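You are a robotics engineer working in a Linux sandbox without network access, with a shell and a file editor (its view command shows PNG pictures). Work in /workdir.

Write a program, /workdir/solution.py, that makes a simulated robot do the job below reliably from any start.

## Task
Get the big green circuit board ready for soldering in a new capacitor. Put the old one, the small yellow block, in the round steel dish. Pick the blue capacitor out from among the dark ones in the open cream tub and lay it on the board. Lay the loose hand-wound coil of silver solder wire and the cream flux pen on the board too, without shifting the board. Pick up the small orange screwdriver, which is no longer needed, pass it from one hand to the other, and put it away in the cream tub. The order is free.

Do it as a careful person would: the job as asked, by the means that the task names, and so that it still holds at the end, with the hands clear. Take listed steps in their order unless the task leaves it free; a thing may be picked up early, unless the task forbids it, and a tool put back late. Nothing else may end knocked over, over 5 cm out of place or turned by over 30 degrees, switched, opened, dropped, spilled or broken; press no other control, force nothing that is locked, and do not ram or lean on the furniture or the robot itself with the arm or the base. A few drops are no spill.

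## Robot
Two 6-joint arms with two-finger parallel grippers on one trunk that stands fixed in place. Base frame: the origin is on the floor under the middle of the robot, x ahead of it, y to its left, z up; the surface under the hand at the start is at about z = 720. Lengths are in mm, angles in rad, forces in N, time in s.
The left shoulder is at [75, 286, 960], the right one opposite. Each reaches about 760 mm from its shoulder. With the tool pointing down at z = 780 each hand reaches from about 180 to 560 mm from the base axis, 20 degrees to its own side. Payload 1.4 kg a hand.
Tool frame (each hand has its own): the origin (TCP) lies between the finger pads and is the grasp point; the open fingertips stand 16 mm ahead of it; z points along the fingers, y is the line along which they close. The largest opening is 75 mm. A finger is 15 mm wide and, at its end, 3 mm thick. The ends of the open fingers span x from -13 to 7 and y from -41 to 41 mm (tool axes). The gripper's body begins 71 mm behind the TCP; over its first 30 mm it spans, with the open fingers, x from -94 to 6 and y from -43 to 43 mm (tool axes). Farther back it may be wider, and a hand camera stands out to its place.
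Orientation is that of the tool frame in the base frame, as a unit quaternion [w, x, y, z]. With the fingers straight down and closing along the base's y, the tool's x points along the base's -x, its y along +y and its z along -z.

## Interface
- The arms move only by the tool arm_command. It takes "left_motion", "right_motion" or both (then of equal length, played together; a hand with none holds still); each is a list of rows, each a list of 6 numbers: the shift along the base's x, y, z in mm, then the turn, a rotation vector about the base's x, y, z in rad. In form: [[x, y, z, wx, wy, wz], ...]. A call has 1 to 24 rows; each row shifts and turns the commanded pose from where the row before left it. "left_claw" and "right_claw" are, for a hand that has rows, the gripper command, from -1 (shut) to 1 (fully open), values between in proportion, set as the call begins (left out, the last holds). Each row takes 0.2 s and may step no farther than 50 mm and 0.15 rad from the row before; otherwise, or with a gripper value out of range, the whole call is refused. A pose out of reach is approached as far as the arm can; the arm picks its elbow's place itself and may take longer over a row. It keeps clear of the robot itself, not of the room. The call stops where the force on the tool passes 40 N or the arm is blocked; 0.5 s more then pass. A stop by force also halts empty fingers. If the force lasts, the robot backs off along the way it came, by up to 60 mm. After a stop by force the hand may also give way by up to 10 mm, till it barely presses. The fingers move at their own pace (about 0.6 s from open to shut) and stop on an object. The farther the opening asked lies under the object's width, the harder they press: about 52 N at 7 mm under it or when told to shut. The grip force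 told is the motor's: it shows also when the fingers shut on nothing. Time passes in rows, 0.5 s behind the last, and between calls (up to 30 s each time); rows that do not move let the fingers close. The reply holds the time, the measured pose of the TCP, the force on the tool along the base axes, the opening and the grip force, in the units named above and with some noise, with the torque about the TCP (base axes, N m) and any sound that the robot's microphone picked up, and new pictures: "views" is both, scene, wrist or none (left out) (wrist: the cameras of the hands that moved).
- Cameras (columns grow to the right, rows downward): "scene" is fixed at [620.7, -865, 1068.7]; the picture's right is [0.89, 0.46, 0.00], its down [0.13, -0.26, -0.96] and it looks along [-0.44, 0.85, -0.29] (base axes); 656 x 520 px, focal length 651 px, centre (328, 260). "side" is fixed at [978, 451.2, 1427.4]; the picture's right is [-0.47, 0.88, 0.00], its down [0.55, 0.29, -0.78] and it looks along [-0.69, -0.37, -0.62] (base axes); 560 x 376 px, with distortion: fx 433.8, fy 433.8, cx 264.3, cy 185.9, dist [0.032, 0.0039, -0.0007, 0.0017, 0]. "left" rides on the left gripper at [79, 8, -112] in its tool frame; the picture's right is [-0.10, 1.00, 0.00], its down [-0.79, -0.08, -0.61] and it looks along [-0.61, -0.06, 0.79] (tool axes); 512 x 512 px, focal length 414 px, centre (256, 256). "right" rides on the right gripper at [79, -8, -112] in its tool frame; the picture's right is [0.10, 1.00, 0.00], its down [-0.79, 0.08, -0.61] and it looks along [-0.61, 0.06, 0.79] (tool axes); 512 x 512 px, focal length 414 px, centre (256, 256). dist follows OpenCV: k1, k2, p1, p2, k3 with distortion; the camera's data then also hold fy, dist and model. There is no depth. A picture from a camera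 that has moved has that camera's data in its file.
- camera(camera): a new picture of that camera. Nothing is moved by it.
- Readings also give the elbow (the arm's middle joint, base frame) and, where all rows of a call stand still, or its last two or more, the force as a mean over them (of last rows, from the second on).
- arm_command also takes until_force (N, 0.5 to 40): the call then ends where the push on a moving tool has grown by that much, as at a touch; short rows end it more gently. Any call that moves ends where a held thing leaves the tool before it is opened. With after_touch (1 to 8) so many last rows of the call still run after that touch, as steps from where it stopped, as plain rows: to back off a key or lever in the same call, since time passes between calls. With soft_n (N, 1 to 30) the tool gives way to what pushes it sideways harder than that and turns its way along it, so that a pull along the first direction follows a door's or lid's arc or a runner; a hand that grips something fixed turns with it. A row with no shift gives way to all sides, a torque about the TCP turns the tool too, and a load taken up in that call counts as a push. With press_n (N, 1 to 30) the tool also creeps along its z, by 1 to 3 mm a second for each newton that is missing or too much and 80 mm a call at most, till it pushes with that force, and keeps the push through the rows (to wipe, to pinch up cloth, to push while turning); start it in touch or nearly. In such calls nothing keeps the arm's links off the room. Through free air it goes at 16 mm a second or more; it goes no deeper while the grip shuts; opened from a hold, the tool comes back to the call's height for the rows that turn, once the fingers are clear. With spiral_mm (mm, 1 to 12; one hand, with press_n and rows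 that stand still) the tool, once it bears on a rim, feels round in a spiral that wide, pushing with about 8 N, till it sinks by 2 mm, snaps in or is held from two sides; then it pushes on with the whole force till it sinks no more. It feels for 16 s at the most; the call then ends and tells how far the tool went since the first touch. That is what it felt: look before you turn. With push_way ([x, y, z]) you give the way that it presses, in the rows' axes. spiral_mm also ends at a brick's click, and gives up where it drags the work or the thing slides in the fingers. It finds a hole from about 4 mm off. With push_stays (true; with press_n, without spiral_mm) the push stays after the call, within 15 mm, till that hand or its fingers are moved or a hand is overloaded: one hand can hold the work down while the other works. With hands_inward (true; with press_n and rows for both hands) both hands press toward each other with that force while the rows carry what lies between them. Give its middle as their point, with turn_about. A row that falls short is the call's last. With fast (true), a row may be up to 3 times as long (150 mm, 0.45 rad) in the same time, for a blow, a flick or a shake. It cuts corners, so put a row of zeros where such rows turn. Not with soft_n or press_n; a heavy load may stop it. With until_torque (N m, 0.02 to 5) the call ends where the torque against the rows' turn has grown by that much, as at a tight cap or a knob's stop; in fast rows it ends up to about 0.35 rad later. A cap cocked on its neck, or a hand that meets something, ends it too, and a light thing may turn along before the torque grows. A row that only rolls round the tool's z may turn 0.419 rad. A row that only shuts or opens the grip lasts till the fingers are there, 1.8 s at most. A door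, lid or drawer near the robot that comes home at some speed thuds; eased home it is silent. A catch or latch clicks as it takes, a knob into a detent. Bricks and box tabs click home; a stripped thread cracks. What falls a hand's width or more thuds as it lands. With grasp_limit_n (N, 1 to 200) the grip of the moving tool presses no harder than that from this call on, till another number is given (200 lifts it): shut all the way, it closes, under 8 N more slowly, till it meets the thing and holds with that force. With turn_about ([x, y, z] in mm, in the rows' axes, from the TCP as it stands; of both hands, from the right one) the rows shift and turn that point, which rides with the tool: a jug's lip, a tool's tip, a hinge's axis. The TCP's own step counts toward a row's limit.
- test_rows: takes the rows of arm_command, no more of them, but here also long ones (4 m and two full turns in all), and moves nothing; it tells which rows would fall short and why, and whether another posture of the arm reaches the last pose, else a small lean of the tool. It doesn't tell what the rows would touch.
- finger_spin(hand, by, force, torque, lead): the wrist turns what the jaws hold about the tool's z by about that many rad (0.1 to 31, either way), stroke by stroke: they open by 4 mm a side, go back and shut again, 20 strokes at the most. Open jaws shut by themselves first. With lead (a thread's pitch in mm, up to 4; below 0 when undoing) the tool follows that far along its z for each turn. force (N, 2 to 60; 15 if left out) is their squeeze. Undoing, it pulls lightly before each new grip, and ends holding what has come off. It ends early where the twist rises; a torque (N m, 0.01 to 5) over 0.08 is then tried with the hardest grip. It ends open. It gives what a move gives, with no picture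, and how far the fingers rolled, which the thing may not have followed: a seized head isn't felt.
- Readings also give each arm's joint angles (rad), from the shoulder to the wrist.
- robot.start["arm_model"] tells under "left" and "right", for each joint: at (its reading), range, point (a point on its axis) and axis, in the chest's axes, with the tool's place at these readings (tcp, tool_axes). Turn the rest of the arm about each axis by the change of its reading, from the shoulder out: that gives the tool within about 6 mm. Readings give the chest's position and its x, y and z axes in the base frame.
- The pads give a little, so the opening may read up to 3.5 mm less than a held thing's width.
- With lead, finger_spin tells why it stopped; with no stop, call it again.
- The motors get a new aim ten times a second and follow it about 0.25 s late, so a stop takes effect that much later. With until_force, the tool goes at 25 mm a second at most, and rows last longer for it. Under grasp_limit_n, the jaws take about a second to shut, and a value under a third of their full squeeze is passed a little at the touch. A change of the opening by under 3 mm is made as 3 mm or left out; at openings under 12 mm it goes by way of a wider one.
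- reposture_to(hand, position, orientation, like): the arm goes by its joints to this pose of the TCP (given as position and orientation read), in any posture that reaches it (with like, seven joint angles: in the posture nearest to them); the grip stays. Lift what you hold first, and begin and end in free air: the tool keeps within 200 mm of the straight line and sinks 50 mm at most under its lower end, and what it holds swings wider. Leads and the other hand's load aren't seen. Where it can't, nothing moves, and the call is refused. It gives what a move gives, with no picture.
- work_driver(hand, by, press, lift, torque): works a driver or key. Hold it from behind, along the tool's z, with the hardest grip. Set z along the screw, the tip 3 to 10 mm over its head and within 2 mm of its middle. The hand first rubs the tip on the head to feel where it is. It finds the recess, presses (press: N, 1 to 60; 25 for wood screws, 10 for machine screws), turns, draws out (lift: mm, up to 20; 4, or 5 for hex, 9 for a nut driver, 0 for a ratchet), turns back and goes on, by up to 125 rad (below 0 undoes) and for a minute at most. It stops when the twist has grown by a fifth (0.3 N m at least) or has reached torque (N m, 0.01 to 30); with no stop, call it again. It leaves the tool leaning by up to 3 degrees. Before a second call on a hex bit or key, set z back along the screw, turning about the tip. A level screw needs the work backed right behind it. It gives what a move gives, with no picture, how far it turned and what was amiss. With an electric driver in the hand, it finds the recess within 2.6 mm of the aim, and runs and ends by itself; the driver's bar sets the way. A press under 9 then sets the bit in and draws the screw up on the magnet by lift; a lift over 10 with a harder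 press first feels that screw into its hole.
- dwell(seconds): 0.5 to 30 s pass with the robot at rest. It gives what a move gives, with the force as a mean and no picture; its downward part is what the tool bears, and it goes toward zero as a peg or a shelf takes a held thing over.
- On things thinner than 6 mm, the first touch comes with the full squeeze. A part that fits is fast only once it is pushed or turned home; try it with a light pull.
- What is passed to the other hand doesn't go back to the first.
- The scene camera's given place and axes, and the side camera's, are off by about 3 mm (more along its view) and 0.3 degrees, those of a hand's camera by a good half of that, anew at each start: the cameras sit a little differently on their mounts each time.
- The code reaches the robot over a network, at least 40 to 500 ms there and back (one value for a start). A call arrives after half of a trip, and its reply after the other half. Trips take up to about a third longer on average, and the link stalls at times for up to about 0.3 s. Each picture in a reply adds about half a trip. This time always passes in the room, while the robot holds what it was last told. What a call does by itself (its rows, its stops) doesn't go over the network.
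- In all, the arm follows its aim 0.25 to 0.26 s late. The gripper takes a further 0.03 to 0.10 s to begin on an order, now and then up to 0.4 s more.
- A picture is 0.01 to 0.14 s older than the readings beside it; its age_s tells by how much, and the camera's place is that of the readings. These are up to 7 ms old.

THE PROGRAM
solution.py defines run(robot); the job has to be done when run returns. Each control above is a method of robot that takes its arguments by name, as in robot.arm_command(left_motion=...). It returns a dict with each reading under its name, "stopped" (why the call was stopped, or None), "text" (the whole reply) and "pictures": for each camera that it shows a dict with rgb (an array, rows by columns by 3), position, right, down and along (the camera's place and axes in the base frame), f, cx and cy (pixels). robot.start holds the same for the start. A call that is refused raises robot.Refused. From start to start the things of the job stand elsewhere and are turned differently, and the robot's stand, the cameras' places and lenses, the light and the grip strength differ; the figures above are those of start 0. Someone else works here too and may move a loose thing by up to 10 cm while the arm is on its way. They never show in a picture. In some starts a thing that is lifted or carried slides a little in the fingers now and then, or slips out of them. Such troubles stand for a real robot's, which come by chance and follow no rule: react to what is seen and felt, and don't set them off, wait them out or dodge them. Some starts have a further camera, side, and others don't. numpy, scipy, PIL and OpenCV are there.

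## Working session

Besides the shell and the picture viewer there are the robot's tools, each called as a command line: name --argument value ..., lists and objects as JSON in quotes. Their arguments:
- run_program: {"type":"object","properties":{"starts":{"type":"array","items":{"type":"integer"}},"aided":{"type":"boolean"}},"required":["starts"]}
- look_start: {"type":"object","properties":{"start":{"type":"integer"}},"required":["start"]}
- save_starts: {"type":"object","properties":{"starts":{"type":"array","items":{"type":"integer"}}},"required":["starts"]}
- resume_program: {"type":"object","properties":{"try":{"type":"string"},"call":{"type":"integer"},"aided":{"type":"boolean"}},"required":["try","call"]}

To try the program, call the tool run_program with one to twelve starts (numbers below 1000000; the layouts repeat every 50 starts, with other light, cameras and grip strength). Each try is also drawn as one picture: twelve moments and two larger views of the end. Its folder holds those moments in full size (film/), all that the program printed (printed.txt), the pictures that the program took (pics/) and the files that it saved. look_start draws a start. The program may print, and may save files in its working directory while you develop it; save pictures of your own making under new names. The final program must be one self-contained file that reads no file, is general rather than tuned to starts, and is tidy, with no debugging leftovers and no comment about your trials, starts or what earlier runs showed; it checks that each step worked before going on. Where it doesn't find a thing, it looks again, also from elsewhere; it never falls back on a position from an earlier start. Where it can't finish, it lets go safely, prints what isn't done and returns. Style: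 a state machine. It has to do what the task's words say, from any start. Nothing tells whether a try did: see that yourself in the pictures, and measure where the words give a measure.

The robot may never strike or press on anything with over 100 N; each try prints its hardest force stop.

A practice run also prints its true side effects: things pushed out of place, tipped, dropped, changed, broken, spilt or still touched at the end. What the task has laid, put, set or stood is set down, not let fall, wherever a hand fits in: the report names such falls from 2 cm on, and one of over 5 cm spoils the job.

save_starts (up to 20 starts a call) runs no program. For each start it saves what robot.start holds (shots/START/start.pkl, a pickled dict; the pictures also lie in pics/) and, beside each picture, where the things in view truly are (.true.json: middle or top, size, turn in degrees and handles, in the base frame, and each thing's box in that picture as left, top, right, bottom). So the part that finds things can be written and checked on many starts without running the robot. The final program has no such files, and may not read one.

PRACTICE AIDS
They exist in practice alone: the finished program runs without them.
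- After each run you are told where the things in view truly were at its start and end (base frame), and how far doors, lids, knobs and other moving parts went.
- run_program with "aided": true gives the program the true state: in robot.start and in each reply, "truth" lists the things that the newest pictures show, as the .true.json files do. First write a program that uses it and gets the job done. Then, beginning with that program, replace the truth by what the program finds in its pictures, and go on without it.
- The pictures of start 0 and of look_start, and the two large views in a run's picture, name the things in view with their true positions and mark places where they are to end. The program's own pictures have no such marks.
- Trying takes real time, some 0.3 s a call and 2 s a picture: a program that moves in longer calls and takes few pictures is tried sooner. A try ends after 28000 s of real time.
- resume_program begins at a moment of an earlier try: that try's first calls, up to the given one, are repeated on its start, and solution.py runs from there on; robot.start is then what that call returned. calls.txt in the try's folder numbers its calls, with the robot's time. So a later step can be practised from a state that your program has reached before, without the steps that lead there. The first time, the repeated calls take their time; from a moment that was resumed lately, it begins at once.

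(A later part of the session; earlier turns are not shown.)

```bash
cd /workdir; cat src/10_core.py src/20_calib.py
```

```text
"""Get the circuit board ready for soldering.

The robot first looks over the bench with both hand cameras and works out from
these pictures how far its arms truly lie from their readings.  A state machine
then takes each thing through find, aim, grasp, pass over, carry, set down and
check, and goes back to finding it whenever a step has not worked.

Lengths are in mm and angles in rad, in the base frame unless said otherwise.
"""
import copy
import enum
import itertools
from dataclasses import dataclass
from typing import NamedTuple

import cv2
import numpy as np
from scipy import ndimage, sparse
from scipy.optimize import least_squares
from scipy.sparse.csgraph import connected_components
from scipy.spatial.transform import Rotation

DEG = np.pi / 180
HANDS = ("left", "right")
UP = np.array([0.0, 0.0, 1.0])
TABLE_Z = 720.0
CLEAR_Z = 828.0         # well above everything on the bench
TRAVEL_Z = 836.0        # at which the hands begin and end their longer ways
TRUNK_FRONT = 172.0     # the x that the hands stay ahead of


# --------------------------------------------------------------------------
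# Geometry
# --------------------------------------------------------------------------

def turn(vector):
    """Rotation matrices of rotation vectors."""
    vector = np.asarray(vector, float)
    return Rotation.from_rotvec(vector.reshape(-1, 3)).as_matrix().reshape(vector.shape + (3,))


def turn_vector(matrix):
    return Rotation.from_matrix(matrix).as_rotvec()


def unit(vector):
    return vector / np.linalg.norm(vector, axis=-1, keepdims=True)


def apply(matrix, vector):
    return np.einsum("...ij,...j->...i", matrix, vector)


def box_corners(xs, ys, zs):
    return np.array(list(itertools.product(xs, ys, zs)), float)


def corner_gap(beyond):
    """Signed distances from a square corner, given the distances beyond its faces."""
    return np.linalg.norm(np.maximum(beyond, 0), axis=-1) + np.minimum(beyond.max(axis=-1), 0)


def box_gap(points, half):
    """Signed distances from a box that is centred on the origin."""
    return corner_gap(np.abs(points) - half)


class Pose(NamedTuple):
    """A frame: its origin, and its axes as columns."""
    p: np.ndarray
    R: np.ndarray

    def __matmul__(self, other):
        return Pose(self.p + self.R @ other.p, self.R @ other.R)

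    def inverse(self):
        return Pose(-self.R.T @ self.p, self.R.T)

    def place(self, points):
        return np.asarray(points, float) @ self.R.T + self.p

    def local(self, points):
        return (np.asarray(points, float) - self.p) @ self.R

    def shifted(self, shift):
        return Pose(self.p + shift, self.R)

    def rolled(self, angle):
        """This frame turned about its own x axis."""
        return Pose(self.p, self.R @ turn([angle, 0, 0]))

    def at_height(self, z):
        return self.shifted((z - self.p[2]) * UP)

    @property
    def yaw(self):
        return np.arctan2(self.R[1, 0], self.R[0, 0])


def flat_pose(x, y, z, yaw=0.0):
    return Pose(np.array([x, y, z], float), turn(yaw * UP))


def hand_axes(heading, pitch=0.0, lean=0.0):
    """Tool axes with the fingers down and the camera facing `heading`; `pitch`
    swings the fingertips forward, and `lean` swings them to the left."""
    return (turn(heading * UP) @ turn([lean, 0, 0]) @ turn([0, -pitch, 0])
            @ np.diag([-1.0, 1.0, -1.0]))


# --------------------------------------------------------------------------
# The arm and its hand
# --------------------------------------------------------------------------

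FULL_OPENING = 75.0
FINGERTIP = 16.0
FINGER_FRONT = 7.0
# Sections through a finger in the tool frame: z, x of its back, thickness.
FINGER_SECTIONS = np.array([(-72, -94, 23), (-56, -94, 23), (-47, -67, 20), (-35, -49, 16),
                            (-20, -35, 12), (0, -19, 7), (FINGERTIP, -7, 3)])


def finger_section(z):
    """The x of a finger's back and its thickness."""
    return (np.interp(z, FINGER_SECTIONS[:, 0], FINGER_SECTIONS[:, k]) for k in (1, 2))


def hand_pieces(opening):
    """The hand as convex pieces, each given by its corners in the tool frame."""
    pieces = [box_corners((-94, 7), (-46, 46), (-95, -62))]
    for side in (-1, 1):
        sections = [box_corners((back, FINGER_FRONT),
                                (side * opening / 2, side * (opening / 2 + thick)), (z,))
                    for z, back, thick in FINGER_SECTIONS]
        pieces += [np.vstack(pair) for pair in zip(sections, sections[1:])]
    return pieces


def hand_points(opening):
    """Points on the outside of the fingers and the camera, in the tool frame."""
    points = [box_corners((75, 105), (-20, 20), (-137, -107))]
    for z in np.arange(FINGERTIP, -73, -8):
        back, thick = finger_section(z)
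        half = opening / 2 + thick
        across = np.linspace(back, FINGER_FRONT, 2 + int(-back / 12))
        points.append(box_corners(across, (-half, half), (z,)))
    return np.vstack(points)


def finger_gap(points, opening):
    """Signed distances of points in the tool frame from the pair of fingers."""
    x, y, z = points.T
    back, thick = finger_section(z)
    return corner_gap(np.column_stack([np.maximum(x - FINGER_FRONT, 0.8 * (back - x)),
                                       np.abs(y) - opening / 2 - thick, z - FINGERTIP]))


class Arm:
    """An arm's kinematics, with the errors by which it truly lies off its readings."""

    MOVING = [0, 1, 3, 4, 5, 6]
    JOINTS, SAG, BASE, MOUNT, AIM = (slice(0, 6), slice(6, 9), slice(9, 12),
                                     slice(12, 15), slice(15, 18))
    ERROR_SPREAD = np.array([0.7 * DEG] * 3 + [3 * DEG] * 3 + [0.4 * DEG] * 3
                            + [10.0] * 3 + [1.5] * 3 + [0.2 * DEG] * 3)
    STRAIGHTEST_ELBOW = 32 * DEG
    FRICTION = np.array([0.2, 0.14, 0.32, 0.28, 0.3, 0.32]) * DEG
    LOADED_FRICTION = np.array([0, 0.42, 0, 0, 0, 0]) * DEG

    def __init__(self, name, start):
        model = start["arm_model"][name]
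        chest = Pose(np.array(start["chest position"]), np.array(start["chest axes"]).T)
        self.name = name
        self.home = np.array(model["at"])[self.MOVING]
        self.limits = np.array(model["range"])[self.MOVING].T + [[0.06], [-0.06]]
        self.limits[0, 2] = self.STRAIGHTEST_ELBOW
        self.pivots = chest.place(np.array(model["point"])[self.MOVING])
        self.axes = unit(np.array(model["axis"])[self.MOVING] @ chest.R.T)
        self.tool = chest @ Pose(np.array(model["tcp"]),
                                 turn(turn_vector(np.array(model["tool_axes"]).T)))
        self.errors = np.zeros(len(self.ERROR_SPREAD))

    def chain(self, q):
        """TCP, tool axes, joint pivots and joint axes at (many) joint angles."""
        R = np.broadcast_to(np.eye(3), q.shape[:-1] + (3, 3))
        shift = np.zeros(q.shape[:-1] + (3,))
        pivots, axes = [], []
        for k in range(6):
            pivots.append(R @ self.pivots[k] + shift)
            axes.append(R @ self.axes[k])
            R = R @ turn(self.axes[k] * (q[..., k, None] - self.home[k]))
            shift = pivots[k] - R @ self.pivots[k]
        return R @ self.tool.p + shift, R @ self.tool.R, np.stack(pivots, -2), np.stack(axes, -2)

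    def loads(self, q):
        """How hard the hand's weight pulls on shoulder, elbow and wrist."""
        tcp, R, pivots, axes = self.chain(q)
        levers = tcp + R @ [-44, 0, -120] - pivots[1:4]
        return np.sum(np.cross(levers, -UP) * axes[1:4], axis=1) / [300, 300, 100]

    def true_joints(self, q):
        return q + self.errors[self.JOINTS] + np.r_[0, self.errors[self.SAG] * self.loads(q), 0, 0]

    def correction(self, q, play=0.0):
        """The motion that takes the hand from where it is read to where it is."""
        true = Pose(*self.chain(self.true_joints(q) + play)[:2]).shifted(self.errors[self.BASE])
        return true @ Pose(*self.chain(q)[:2]).inverse()

    def trail(self, q, step):
        """The shift and turn by which the joints' friction holds the tool back on a step."""
        tcp, _, pivots, axes = self.chain(q)
        slopes = np.hstack([np.cross(axes, tcp - pivots), axes]).T
        senses = np.tanh(np.linalg.pinv(slopes) @ step / (0.3 * DEG))
        return slopes @ (senses * (self.FRICTION + self.LOADED_FRICTION * self.loads(q)[0]))

    def solve(self, poses):
        """Joint readings for true tool poses, and which of the poses are in reach."""
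        goal = np.array([pose.p for pose in poses]) - self.errors[self.BASE]
        goal_R = np.array([pose.R for pose in poses])
        q = np.tile([0, 0.4, 1.6, 0.8, np.pi / 2, 0], (len(poses), 1))
        offsets = self.true_joints(q[0]) - q[0]
        out = goal - self.pivots[0]
        q[:, 0] = np.arctan2(out[:, 1], out[:, 0]) * self.axes[0, 2]
        for _ in range(16):
            tcp, R, pivots, axes = self.chain(q + offsets)
            miss = np.hstack([(goal - tcp) / 200, turn_vector(goal_R @ R.swapaxes(1, 2))])
            slopes = np.concatenate([np.cross(axes, tcp[:, None] - pivots) / 200, axes], axis=2)
            step = np.linalg.solve(slopes @ slopes.swapaxes(1, 2) + 1e-3 * np.eye(6),
                                   slopes @ miss[..., None])[..., 0]
            step /= np.maximum(1, np.abs(step).max(axis=1, keepdims=True) / 0.5)
            q = np.clip(q + step, *self.limits)
        return q, np.abs(miss).max(axis=1) < 2e-3

    def bearing(self, point):
        """The direction from the shoulder to a point."""
        return np.arctan2(point[1] - self.pivots[0, 1], point[0] - self.pivots[0, 0])

    def reading(self, reply):
        """Joint angles and tool pose as a reply gives them."""
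        w, x, y, z = reply[f"{self.name}_orientation"]
        pose = Pose(np.array(reply[f"{self.name}_position"], float),
                    Rotation.from_quat([x, y, z, w]).as_matrix())
        return np.array(reply[f"{self.name}_joint angles"])[self.MOVING], pose


# --------------------------------------------------------------------------
# Pictures
# --------------------------------------------------------------------------

def ramp(value, none, full):
    return np.clip((value - none) / (full - none), 0, 1)


def band(value, low, high, soft):
    return ramp(value, low - soft, low + soft) * ramp(value, high + soft, high - soft)


# Colours by hue (degrees), saturation and brightness.
COLOURS = {
    "yellow": lambda h, s, v: band(h, 42, 66, 2) * ramp(s, 0.33, 0.43) * ramp(v, 0.22, 0.34),
    "blue": lambda h, s, v: band(h, 195, 222, 4) * ramp(s, 0.28, 0.42) * ramp(v, 0.16, 0.28),
    "orange": lambda h, s, v: (band(h, 12, 27, 2) * ramp(s, 0.42, 0.54)
                               * ramp(s * s * v, 0.08, 0.15)),
    "green": lambda h, s, v: band(h, 60, 108, 5) * ramp(s, 0.15, 0.3) * ramp(v, 0.18, 0.3),
    "cream": lambda h, s, v: band(h, 33, 66, 3) * band(s, 0.07, 0.48, 0.03) * ramp(v, 0.4, 0.55),
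    "tan": lambda h, s, v: band(h, 35, 56, 3) * band(s, 0.23, 0.5, 0.03) * ramp(v, 0.25, 0.4),
    "grey": lambda h, s, v: band(h, 45, 260, 8) * ramp(s, 0.38, 0.28) * band(v, 0.22, 0.68, 0.05),
    "pale": lambda h, s, v: np.maximum(ramp(s, 0.49, 0.37) * ramp(v, 0.3, 0.42)
                                       * (1 - band(h, 66, 160, 6) * ramp(s, 0.2, 0.3)),
                                       ramp(s, 0.23, 0.15) * ramp(v, 0.14, 0.22)),
}


def sample(image, pixels, how=cv2.INTER_LINEAR):
    """The values of an image at a two-dimensional array of pixels; 0 outside it."""
    return cv2.remap(image, np.asarray(pixels, np.float32), None, how)


class Patch(NamedTuple):
    """A level grid of points; its rows run along x and its columns along y."""
    x0: float
    x1: float
    y0: float
    y1: float
    z: float
    step: float

    def points(self):
        x, y = np.meshgrid(np.arange(self.x0, self.x1, self.step),
                           np.arange(self.y0, self.y1, self.step), indexing="ij")
        return np.stack([x, y, np.full(x.shape, float(self.z))], axis=-1)

    def point(self, row, column):
        return np.stack(np.broadcast_arrays(self.x0 + row * self.step,
                                            self.y0 + column * self.step, float(self.z)), axis=-1)


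class View:
    """A picture with its camera.  `free` marks what the camera's own hand leaves in sight."""

    def __init__(self, picture, arm=None, reply=None):
        self.rgb = np.ascontiguousarray(picture["rgb"], np.uint8)
        axes = np.array([picture["right"], picture["down"], picture["along"]], float).T
        self.given = Pose(np.array(picture["position"], float), turn(turn_vector(axes)))
        self.focal = np.array([picture["f"], picture.get("fy") or picture["f"]], float)
        self.centre = np.array([picture["cx"], picture["cy"]]) - 0.5
        self.distortion = None if picture.get("dist") is None else np.array(picture["dist"], float)
        self.arm = arm
        self.play = np.zeros(6)
        self.free = np.ones(self.rgb.shape[:2], np.uint8)
        self.colours = {}
        if arm:
            self.joints, self.read_tool = arm.reading(reply)
        self.update()
        if arm:
            self.hide(self.tool, reply[f"{arm.name}_gripper_width"])

    def update(self):
        """Work out the camera's true pose from the errors known so far."""
        if self.arm is None:
            self.pose = Pose(self.given.p + self.play[:3], turn(self.play[3:]) @ self.given.R)
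            return
        errors = self.arm.errors
        mount = self.read_tool.inverse() @ self.given
        self.tool = self.arm.correction(self.joints, self.play) @ self.read_tool
        self.pose = self.tool @ Pose(mount.p + errors[Arm.MOUNT], turn(errors[Arm.AIM]) @ mount.R)

    def cover(self, corners, margin):
        """The pixels that a convex body covers, and so many more around them."""
        covered = np.zeros_like(self.free)
        local = self.pose.local(corners)
        if local[:, 2].max() > 20:
            pixels = self.project(self.pose.place(np.maximum(local, [-np.inf, -np.inf, 20])))
            cv2.fillConvexPoly(covered, cv2.convexHull(np.round(pixels).astype(np.int32)), 1)
        return cv2.dilate(covered, np.ones((2 * margin + 1,) * 2, np.uint8))

    def hide(self, tool, opening):
        """Mark the pixels that a hand at this pose covers."""
        for piece in hand_pieces(opening):
            self.free &= ~self.cover(tool.place(piece), 5)

    def project(self, points):
        local = self.pose.local(points)
        flat = np.clip(local[..., :2] / np.maximum(local[..., 2:], 1e-3), -3, 3)
        if self.distortion is not None:
            k1, k2, p1, p2, k3 = self.distortion
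            x, y = np.moveaxis(np.clip(flat, -1.2, 1.2), -1, 0)
            r2 = x * x + y * y
            gain = 1 + r2 * (k1 + r2 * (k2 + r2 * k3))
            flat = np.stack([x * gain + 2 * p1 * x * y + p2 * (r2 + 2 * x * x),
                             y * gain + p1 * (r2 + 2 * y * y) + 2 * p2 * x * y], axis=-1)
        return flat * self.focal + self.centre

    def slants(self, pixels):
        """Pixels as tangents of their angles from the camera's axis."""
        flat = (np.asarray(pixels, float) - self.centre) / self.focal
        if self.distortion is None:
            return flat
        return cv2.undistortPoints(flat.reshape(-1, 1, 2), np.eye(3),
                                   self.distortion).reshape(flat.shape)

    def rays(self, pixels):
        flat = self.slants(pixels)
        return np.concatenate([flat, np.ones_like(flat[..., :1])], axis=-1) @ self.pose.R.T

    def on_level(self, pixels, z):
        """Where the rays through these pixels come down to the height z."""
        rays = self.rays(pixels)
        return self.pose.p + rays * (z - self.pose.p[2]) / np.minimum(rays[..., 2:], -1e-3)

    def colour(self, name, pixels):
        """How much these pixels have that colour, from 0 to 1."""
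        if name not in self.colours:
            smooth = cv2.GaussianBlur(self.rgb.astype(np.float32) / 255, (0, 0), 0.7)
            hsv = cv2.split(cv2.cvtColor(smooth, cv2.COLOR_RGB2HSV))
            self.colours[name] = np.round(255 * COLOURS[name](*hsv)).astype(np.uint8)
        return sample(self.colours[name], pixels) / np.float32(255)

    def shows(self, points):
        """Which points lie inside the picture and not behind a hand."""
        column, row = np.moveaxis(np.round(self.project(points)).astype(int), -1, 0)
        rows, columns = self.free.shape
        inside = (row >= 0) & (row < rows) & (column >= 0) & (column < columns)
        return inside & (self.free[row.clip(0, rows - 1), column.clip(0, columns - 1)] > 0)


# --------------------------------------------------------------------------
# Calibration: the arms' errors, from spots that several pictures share
# --------------------------------------------------------------------------

class Spots(NamedTuple):
    places: np.ndarray
    slants: np.ndarray
    looks: np.ndarray
    angles: np.ndarray


def find_spots(view):
    """Distinctive spots on the bench, described as they would look from above."""
    bench = Patch(150, 901, -620, 621, TABLE_Z + 10, 10).points()
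    shown = bench[view.shows(bench)]
    if len(shown) < 100:
        return None
    (x0, y0, z), (x1, y1, _) = shown.min(axis=0), shown.max(axis=0)
    patch = Patch(x0 - 5, x1 + 5, y0 - 5, y1 + 5, z, 0.9 if view.arm else 1.4)
    grey = (255 * (cv2.cvtColor(view.rgb, cv2.COLOR_RGB2GRAY) / 255) ** 0.7).astype(np.uint8)
    above, free = cv2.split(sample(np.dstack([grey, view.free]), view.project(patch.points())))
    sift = cv2.SIFT_create(1500, contrastThreshold=0.02)
    keys, looks = sift.detectAndCompute(above, cv2.erode(free, np.ones((9, 9), np.uint8)))
    if len(keys) < 10:
        return None
    columns, rows = np.array([key.pt for key in keys]).T
    places = patch.point(rows, columns)
    return Spots(places, view.slants(view.project(places)),
                 np.sqrt(looks / looks.sum(axis=1, keepdims=True)),
                 np.array([key.angle for key in keys]))


def match_spots(a, b):
    """Index pairs of the spots that are the same in two pictures."""
    unlike = 2 - 2 * a.looks @ b.looks.T
    apart = np.hypot(*(np.subtract.outer(a.places[:, k], b.places[:, k]) for k in (0, 1)))
    turned = np.abs((np.subtract.outer(a.angles, b.angles) + 180) % 360 - 180)
    unlike[(apart > 130) | (turned > 35)] = 4
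    best = unlike.argmin(axis=1)
    first, second = np.partition(unlike, 1, axis=1)[:, :2].T
    mutual = unlike.argmin(axis=0)[best] == np.arange(len(best))
    own = np.flatnonzero(mutual & (first < 0.6 * second) & (first < 0.3))
    if len(own) >= 10:
        _, agree = cv2.findHomography(a.places[own, :2], b.places[best[own], :2], cv2.RANSAC, 8)
        if agree is not None and agree.sum() >= 8:
            return np.column_stack([own, best[own]])[agree[:, 0] > 0]
    return np.zeros((0, 2), int)


def track_spots(views):
    """Sightings of shared spots: in which view, of which spot, at what slant, roughly where."""
    found = [(k, spots) for k, spots in enumerate(map(find_spots, views)) if spots]
    starts = np.cumsum([0] + [len(spots.places) for _, spots in found])
    pairs = np.vstack([match_spots(found[a][1], found[b][1]) + starts[[a, b]]
                       for a, b in itertools.combinations(range(len(found)), 2)])
    links = sparse.coo_matrix((np.ones(len(pairs)), pairs.T), shape=(starts[-1],) * 2)
    count, spot = connected_components(links, directed=False)
    view = np.repeat([k for k, _ in found], np.diff(starts))
    tally = np.zeros((count, len(views)), int)
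    np.add.at(tally, (spot, view), 1)
    keep = ((tally.sum(axis=1) >= 2) & (tally.max(axis=1) == 1))[spot]
    return (view[keep], np.unique(spot[keep], return_inverse=True)[1],
            np.vstack([spots.slants for _, spots in found])[keep],
            np.vstack([spots.places for _, spots in found])[keep])


def camera_slopes(view):
    """How the camera shifts and turns with the view's own play and with its arm's errors."""
    if view.arm is None:
        return np.eye(6), None
    arm = view.arm
    _, R, pivots, axes = arm.chain(arm.true_joints(view.joints))
    joints = np.hstack([np.cross(axes, view.pose.p - arm.errors[Arm.BASE] - pivots), axes]).T
    return joints, np.hstack([joints, joints[:, 1:4] * arm.loads(view.joints), np.eye(6, 3),
                              np.kron(np.eye(2), R)])


def calibrate(arms, views):
    """Adjust the arms' errors till all pictures agree (a bundle adjustment).
    Returns for each arm how many sightings bear the result out."""
    view_of, spot_of, slants, rough = track_spots(views)
    if len(spot_of) == 0:
        return [0] * len(arms)
    spots = np.column_stack([np.bincount(spot_of, c) / np.bincount(spot_of) for c in rough.T])
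    unknowns = [arm.errors for arm in arms] + [view.play for view in views]
    first = np.cumsum([0] + [len(part) for part in unknowns])
    spread = np.concatenate([Arm.ERROR_SPREAD] * len(arms)
                            + [[0.12 * DEG] * 6 if view.arm else [3.0] * 3 + [0.2 * DEG] * 3
                               for view in views])
    focal = np.array([view.focal[0] for view in views])[view_of]
    spot_stiffness = np.array([1e-6, 1e-6, 1e-5])
    on_bench = np.ones(len(spots), bool)

    def blocks(data, columns, width):
        return sparse.bsr_matrix((data, columns, np.arange(len(data) + 1)),
                                 shape=(data.shape[1] * len(data), data.shape[2] * width)).tocsr()

    for tolerance in np.maximum(0.8, 60 * 0.7 ** np.arange(24)):
        to_cameras = np.zeros((len(views), 6, first[-1]))
        for k, view in enumerate(views):
            own, shared = camera_slopes(view)
            to_cameras[k, :, first[len(arms) + k]:first[len(arms) + k + 1]] = own
            if view.arm:
                index = arms.index(view.arm)
                to_cameras[k, :, first[index]:first[index + 1]] = shared
        to_cameras = to_cameras.reshape(-1, first[-1])

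        axes = np.array([view.pose.R.T for view in views])[view_of]
        lines = spots[spot_of] - np.array([view.pose.p for view in views])[view_of]
        local = apply(axes, lines)
        depth = np.maximum(local[:, 2], 50)
        seen = local[:, :2] / depth[:, None]
        miss = (seen - slants) * focal[:, None]
        off = np.linalg.norm(miss, axis=1)
        on_bench &= np.abs(spots[:, 2] - TABLE_Z) < 200
        weight = on_bench[spot_of] / np.hypot(1, off / tolerance) / max(0.7, tolerance / 4)
        by_spot = ((axes[:, :2] - seen[..., None] * axes[:, 2:])
                   * (weight * focal / depth)[:, None, None])
        by_camera = np.concatenate([-by_spot, np.cross(by_spot, lines[:, None])], axis=2)

        C, S = blocks(by_camera, view_of, len(views)), blocks(by_spot, spot_of, len(spots))
        miss = (miss * weight[:, None]).ravel()
        firmness = np.tile(np.diag(spot_stiffness), (len(spots), 1, 1))
        np.add.at(firmness, spot_of, by_spot.swapaxes(1, 2) @ by_spot)
        give = blocks(np.linalg.inv(firmness), np.arange(len(spots)), len(spots))
        spot_pull = S.T @ miss + ((spots - rough[0]) * UP * spot_stiffness).ravel()
        coupling = C.T @ S
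        normal = (C.T @ C - coupling @ give @ coupling.T).toarray()
        pull = C.T @ miss - coupling @ (give @ spot_pull)
        step = -np.linalg.solve(to_cameras.T @ normal @ to_cameras + np.diag(spread ** -2),
                                to_cameras.T @ pull + np.concatenate(unknowns) / spread ** 2)
        spots -= (give @ (spot_pull + coupling.T @ (to_cameras @ step))).reshape(-1, 3)
        for part, change in zip(unknowns, np.split(step, first[1:-1])):
            part += change
        for view in views:
            view.update()
    agreeing = np.bincount(view_of[(off < 1.5) & on_bench[spot_of]], minlength=len(views))
    return [sum(count for count, view in zip(agreeing, views) if view.arm is arm) for arm in arms]
```

```bash
cd /workdir; cat src/25_see.py src/30_body.py
```

```text
# --------------------------------------------------------------------------
# The things, and finding them in pictures
# --------------------------------------------------------------------------

ROUND = np.linspace(0, 2 * np.pi, 24, endpoint=False) + np.pi / 24


def block(size):
    return box_corners(*[(-length / 2, length / 2) for length in size])


def rod(*sections):
    """Points round the x axis, from (x, radius) pairs."""
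    return np.array([(x, radius * np.cos(a), radius * np.sin(a))
                     for x, radius in sections for a in ROUND[::2]])


def loop(z, radius, straight=0.0):
    """Points of a level circle, or of a square with round corners."""
    ring = np.column_stack([np.cos(ROUND), np.sin(ROUND)])
    return np.column_stack([radius * ring + straight * np.sign(ring), np.full(len(ring), z)])


class Part(NamedTuple):
    """A convex part of one colour, and at how many points its outline is probed."""
    colour: str
    corners: np.ndarray
    probes: int = 48


class Hold(NamedTuple):
    """A way to grip a thing: where along it, with the hand turned how, over what width."""
    along: float
    heading: float
    width: float


def holds(along, *widths):
    """Holds from evenly spaced sides, given the widths over half a turn."""
    return tuple(Hold(along, k * np.pi / len(widths), width) for k, width in enumerate(widths * 2))


@dataclass(frozen=True, eq=False)
class Shape:
    """A thing in its own frame."""
    name: str
    parts: tuple
    height: float       # of its origin over what it rests on
    symmetry: float     # the turn after which it looks the same; 0 if it is round
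    holds: tuple = ()
    slack: float = 2.0  # how far its outline may lie from the model's
    hole: float = 0.0   # radius of a middle that one sees through

    @property
    def points(self):
        return np.vstack([part.corners for part in self.parts])

    @property
    def radius(self):
        return np.linalg.norm(self.points[:, :2], axis=1).max()

    def turned_like(self, pose, model):
        """Of the poses in which the thing looks the same, the one nearest to the model."""
        angle = model.yaw - pose.yaw
        if self.symmetry:
            angle = self.symmetry * round(angle / self.symmetry)
        return Pose(pose.p, pose.R @ turn(angle * UP))


OLD_CAPACITOR = Shape("yellow capacitor", (Part("yellow", block((30, 20, 14))),),
                      height=7, symmetry=np.pi, holds=holds(0, 20, 30))
NEW_CAPACITOR = Shape("blue capacitor", (Part("blue", block((44, 36, 18))),),
                      height=9, symmetry=np.pi, holds=holds(0, 36, 44))
COIL = Shape("coil of solder", (Part("pale", loop(0, 23)),),
             height=6, symmetry=0, holds=holds(0, *[47] * 12), slack=3.5, hole=13)
PEN = Shape("flux pen", (Part("cream", rod((-57.5, 10.5), (-20, 9))),
                         Part("tan", rod((-20, 6.5), (3, 6.5)), probes=24),
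                         Part("grey", rod((3, 5.5), (57.5, 5.5)))),
            height=8, symmetry=2 * np.pi, holds=holds(-38, 19) + holds(-2, 13) + holds(34, 12))
SCREWDRIVER = Shape("screwdriver",
                    (Part("orange", rod((-65.5, 4.5), (-62, 6.3), (-8, 6.3), (9, 4.5))),
                     Part("pale", rod((9, 1.5), (65.5, 1.2)), probes=18)),
                    height=6.3, symmetry=2 * np.pi, holds=holds(-50, 12) + holds(-14, 12))
DISH = Shape("steel dish", (Part("pale", loop(0, 44.5)),), height=38, symmetry=0, slack=2.5)
TUB = Shape("tub",
            (Part("pale", np.vstack([loop(0, 31, 59), loop(-5, 31, 59), loop(-69, 20, 57)])),),
            height=69.5, symmetry=np.pi / 2, slack=3.0)
BOARD = Shape("circuit board", (Part("green", block((177, 348, 0))),),
              height=24.5, symmetry=np.pi, slack=3.0)

BLOCKS = (OLD_CAPACITOR, NEW_CAPACITOR)
RODS = (PEN, SCREWDRIVER)
GOALS = (BOARD, TUB, DISH)


class Sighting(NamedTuple):
    pose: Pose
    agreement: float    # the share of the outline in sight that the pictures bear out
    amount: float       # how many outlines' worth they bear out

    @property
    def strength(self):
        return self.agreement * self.amount


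def freedom(shift, rise, tilt, spin):
    """Likely motions of a thing, as columns of shift and turn."""
    return np.diag([shift, shift, rise, tilt, tilt, spin]).astype(float)


def outline(view, corners, count):
    """Points along the outline of a convex part, their pixels and the outward normals."""
    pixels = view.project(corners)
    ring = cv2.convexHull(pixels.astype(np.float32), returnPoints=False)[:, 0]
    ring = np.r_[ring, ring[0]]
    sides = np.diff(pixels[ring], axis=0)
    run = np.r_[0, np.cumsum(np.linalg.norm(np.diff(corners[ring], axis=0), axis=1))]
    stations = (np.arange(count) + 0.5) / count * run[-1]
    points = np.column_stack([np.interp(stations, run, c) for c in corners[ring].T])
    side = sides[np.searchsorted(run, stations).clip(1, len(sides)) - 1] + 1e-9
    return points, view.project(points), unit(np.column_stack([side[:, 1], -side[:, 0]]))


def edges(view, part, pose, reach):
    """Looks across a part's outline for where its colour ends.  For each outline point in
    sight: the point, the normal, how far out the edge is (px; NaN if none) and px per mm."""
    points, pixels, normals = outline(view, pose.place(part.corners), part.probes)
    scale = view.focal[0] / np.maximum(view.pose.local(points)[:, 2], 30)
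    half, window = 12, 6 if reach < 5 else 4
    stride = np.maximum(reach * scale, 4) / half
    ticks = np.arange(-half - window, half + window) + 0.5
    probes = pixels[:, None] + (stride[:, None] * ticks + 0.7)[..., None] * normals[:, None]

    def windows(values):
        sums = np.pad(values, ((0, 0), (1, 0))).cumsum(1, float)
        means = (sums[:, window:] - sums[:, :-window]) / window
        return means[:, :-window], means[:, window:]

    inside, outside = windows(view.colour(part.colour, probes))
    clear = np.minimum(*windows(sample(view.free, probes, cv2.INTER_NEAREST))) > 0.99
    contrast = (inside - outside) * clear
    places = np.arange(-half, half + 1)
    best = np.argmax(contrast * (1 - 0.3 * np.abs(places) / half), axis=1)
    offsets = np.where(contrast[np.arange(len(best)), best] > 0.3, places[best] * stride, np.nan)
    seen = clear[:, half]
    return points[seen], normals[seen], offsets[seen], scale[seen]


def fit(shape, views, guess, motions):
    """Move a guessed pose till the thing's outline lies on the edges in the pictures."""
    views = [view for view in views if view.shows(guess.place(shape.points)).any()]
    top = shape.points[:, 2].max()
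    amounts = np.zeros(motions.shape[1])
    pose = guess

    def trust(points):
        """Low edges count less, since they often lie in shadow."""
        return np.interp(pose.local(points)[:, 2], (-shape.height, top), (0.2, 1))

    for reach in (12, 12, 8, 5, 4, 3):
        normal, pull = np.eye(len(amounts)), -amounts
        for view, part in itertools.product(views, shape.parts):
            points, normals, offsets, scale = edges(view, part, pose, reach)
            ways = motions[:3].T[:, None] + np.cross(motions[3:].T[:, None], points - pose.p)
            slopes = np.sum((view.project(points + 0.01 * ways) - view.project(points))
                            * normals, axis=2) / 0.01
            doubt = 1 + (2.5 * offsets / np.maximum(reach * scale, 4)) ** 2
            weight = np.nan_to_num(0.2 * trust(points) / doubt)
            normal = normal + (slopes * weight) @ slopes.T
            pull = pull + slopes @ (weight * np.nan_to_num(offsets))
        amounts = amounts + np.linalg.solve(normal, pull)
        pose = Pose(guess.p + motions[:3] @ amounts, turn(motions[3:] @ amounts) @ guess.R)

    agreeing = in_sight = count = 0.0
    for view, part in itertools.product(views, shape.parts):
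        points, _, offsets, scale = edges(view, part, pose, 2 * shape.slack)
        close = np.abs(offsets) <= np.maximum(shape.slack * scale, 1.5)
        agreeing += trust(points) @ (close * scale)
        in_sight += trust(points) @ scale
        count += close.sum()
    return Sighting(pose, agreeing / max(in_sight, 1e-6),
                    count / sum(part.probes for part in shape.parts))


def footprints(shape, yaw, step):
    """For each part a kernel that answers to its colour inside it and to none around it."""
    rim = 6 + shape.radius / 12
    middle = int((shape.radius + rim + 4) / step) + 1
    masks = []
    for part in shape.parts:
        cells = (part.corners @ turn(yaw * UP).T)[:, 1::-1] / step + middle
        masks.append(np.zeros((2 * middle + 1,) * 2, np.uint8))
        cv2.fillConvexPoly(masks[-1], cv2.convexHull(np.round(cells * 8).astype(np.int32)), 1,
                           shift=3)
    gaps = np.array([ndimage.distance_transform_edt(1 - mask) * step for mask in masks])
    hole = np.hypot(*(np.indices(masks[0].shape) - middle)) * step < shape.hole
    kernels = []
    for mask, gap in zip(masks, gaps):
        inside = (mask > 0) & ~hole
        fringe = (gap <= gaps.min(axis=0)) & (gap > 3) & (gap < 3 + rim)
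        around = [fringe, hole] if shape.hole else [fringe]
        kernel = inside / inside.sum() - np.mean([area / area.sum() for area in around], axis=0)
        kernels.append(kernel.astype(np.float32))
    return kernels


def guesses(shape, views, area, surface, count=5):
    """Likely poses, with their scores, of a thing in an area (x from, to; y from, to).
    `surface` is a function that gives the height of what it would lie on."""
    patch = Patch(*area, TABLE_Z, 2.0 if shape.radius < 80 else 4.0)
    grid = patch.points()
    grid[..., 2] = surface(grid) + shape.height
    maps = np.zeros((len(shape.parts),) + grid.shape[:2], np.float32)
    doubt = 0.02    # the weight of the average, which fills in what no view shows
    total = np.full(grid.shape[:2], doubt, np.float32)
    for view in views:
        pixels = view.project(grid)
        line = view.pose.p - grid
        sharpness = view.focal[0] * np.maximum(line[..., 2], 0) / np.sum(line ** 2, axis=-1)
        weight = sample(view.free, pixels, cv2.INTER_NEAREST) * sharpness
        total += weight
        for layer, part in zip(maps, shape.parts):
            layer += weight * view.colour(part.colour, pixels)
    maps = [(layer + doubt * float(layer.sum() / total.sum())) / total for layer in maps]
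    yaws = np.arange(0, shape.symmetry or 0.01, min(0.4, 6 * patch.step / shape.radius))
    scores = np.array([np.mean([cv2.filter2D(layer, -1, kernel) for layer, kernel
                                in zip(maps, footprints(shape, yaw, patch.step))], axis=0)
                       for yaw in yaws])
    best = scores.max(axis=0)
    peaks = np.argwhere((best == ndimage.maximum_filter(best, 15)) & (best > 0.08))
    peaks = sorted(map(tuple, peaks), key=lambda cell: -best[cell])[:count]
    return [(flat_pose(*grid[cell], yaws[scores[:, cell[0], cell[1]].argmax()] + twist), best[cell])
            for cell in peaks for twist in ((0, np.pi / 2) if shape in BLOCKS else (0,))]


# --------------------------------------------------------------------------
# Moving the robot, in true poses
# --------------------------------------------------------------------------

class Setback(Exception):
    """A step has not worked; the message says what was seen or felt."""


def way(start, end):
    """The shift and the turn from one pose to another."""
    return np.r_[end.p - start.p, turn_vector(end.R @ start.R.T)]


def moved(pose, step):
    return Pose(pose.p + step[:3], turn(step[3:]) @ pose.R)


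def is_near(a, b, distance):
    """Tells whether two poses lie within a distance and are turned about alike."""
    step = way(a, b)
    return np.linalg.norm(step[:3]) < distance and np.linalg.norm(step[3:]) < 0.13


class Body:
    """Commands the arms and keeps their latest readings."""

    MAX_ROWS = 24
    ROW_TURN = 0.13

    def __init__(self, robot):
        self.robot = robot
        self.reply = robot.start
        self.arms = {hand: Arm(hand, robot.start) for hand in HANDS}
        self.command = {hand: self.arms[hand].reading(self.reply)[1] for hand in HANDS}
        self.fixed_cameras = [camera for camera in robot.start["pictures"] if camera not in HANDS]
        self.camera_errors = {}

    def pose(self, hand):
        joints, read = self.arms[hand].reading(self.reply)
        return self.arms[hand].correction(joints) @ read

    def opening(self, hand):
        return self.reply[f"{hand}_gripper_width"]

    def view_of(self, camera, picture):
        view = View(picture, self.arms.get(camera), self.reply)
        if camera in self.fixed_cameras:
            view.play = self.camera_errors.setdefault(camera, view.play)
            view.update()
        for hand in HANDS:
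            if hand != camera:
                view.hide(self.pose(hand), self.opening(hand))
        return view

    def look(self, *cameras):
        return [self.view_of(camera, self.robot.camera(camera=camera)["pictures"][camera])
                for camera in cameras]

    def rows_for(self, steps, stride):
        steps = np.reshape(steps, (-1, 2, 3))
        return int(np.max(np.linalg.norm(steps, axis=2) / [stride, self.ROW_TURN])) + 1

    def follow(self, paths, stride, **options):
        """Lead the commanded poses through waypoints, till something stops them."""
        rows = []
        for poses in zip(*paths.values()):
            steps = np.array([way(self.command[hand], pose) for hand, pose in zip(paths, poses)])
            count = self.rows_for(steps, stride)
            rows += [steps / count] * count
            self.command.update(zip(paths, poses))
        for part in np.array_split(rows, -(-len(rows) // self.MAX_ROWS)):
            motions = {f"{hand}_motion": part[:, k].tolist() for k, hand in enumerate(paths)}
            self.reply = self.robot.arm_command(**motions, **options)
            if self.reply["stopped"]:
                break
        for hand in paths:
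            read = self.arms[hand].reading(self.reply)[1]
            if self.hindered() or not is_near(read, self.command[hand], 30):
                self.command[hand] = read

    def hindered(self):
        return self.reply["stopped"] or "out of reach" in self.reply["text"]

    def swing(self, goals, loads):
        """Take hands to poses by turning their joints evenly.  `loads` gives the points, in the
        tool frame, of what a hand holds; on the way they keep high up and ahead of the trunk."""
        ends = {hand: np.array([self.arms[hand].reading(self.reply)[0],
                                self.arms[hand].solve([goal])[0][0]])
                for hand, goal in goals.items()}
        count = 3 + int(max(np.abs(end - start).max() for start, end in ends.values()) / 0.16)
        shares = np.linspace(0, 1, count + 1)
        shares -= 0.07 * np.sin(2 * np.pi * shares)
        blend = np.column_stack([1 - shares, shares])
        paths = {}
        for hand, joints in ends.items():
            places, axes = self.arms[hand].chain(blend @ joints)[:2]
            points = np.vstack([hand_points(self.opening(hand)), loads.get(hand, np.zeros(3))])
            rear, _, low = np.min(axes @ points.T, axis=2).T
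            lowest = blend @ (places[:, 2] + low)[[0, -1]]
            hump = np.maximum(CLEAR_Z - lowest, 0) * ramp(blend.min(axis=1), 0, 0.1)
            places[:, 2] = lowest + hump - low
            places[:, 0] = np.maximum(places[:, 0], TRUNK_FRONT + 10 - rear)
            paths[hand] = list(map(Pose, places, axes))[1:]
        self.follow(paths, 32.0)

    def steer(self, hand, goal, stride=12.0, **options):
        """Move a hand to a pose in a straight line.  The command first takes up the joints'
        friction, and a part of what the hand ends up missing is made good in the next moves."""
        joints, read = self.arms[hand].reading(self.reply)
        step = way(self.pose(hand), goal)
        trail = self.arms[hand].trail(joints, step)
        self.follow({hand: [moved(read, trail), moved(read, trail + step)]}, stride, **options)
        if not self.hindered():
            self.command[hand] = moved(self.command[hand], 0.3 * way(goal, self.pose(hand)))

    def creep(self, hand, goal, force=20.0):
        """Steer slowly, ready to stop at a push.  Returns the shift that is still lacking."""
        self.steer(hand, goal, stride=5.0, until_force=force)
        return goal.p - self.pose(hand).p

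    def set_opening(self, hand, opening):
        """Move the fingers; a stop by force halts them, so the order is then repeated."""
        claw = float(np.clip(2 * opening / FULL_OPENING - 1, -1, 1))
        for _ in range(3):
            self.follow({hand: [self.command[hand]] * 2}, 1.0, **{f"{hand}_claw": claw})
            if not self.reply["stopped"]:
                break
```

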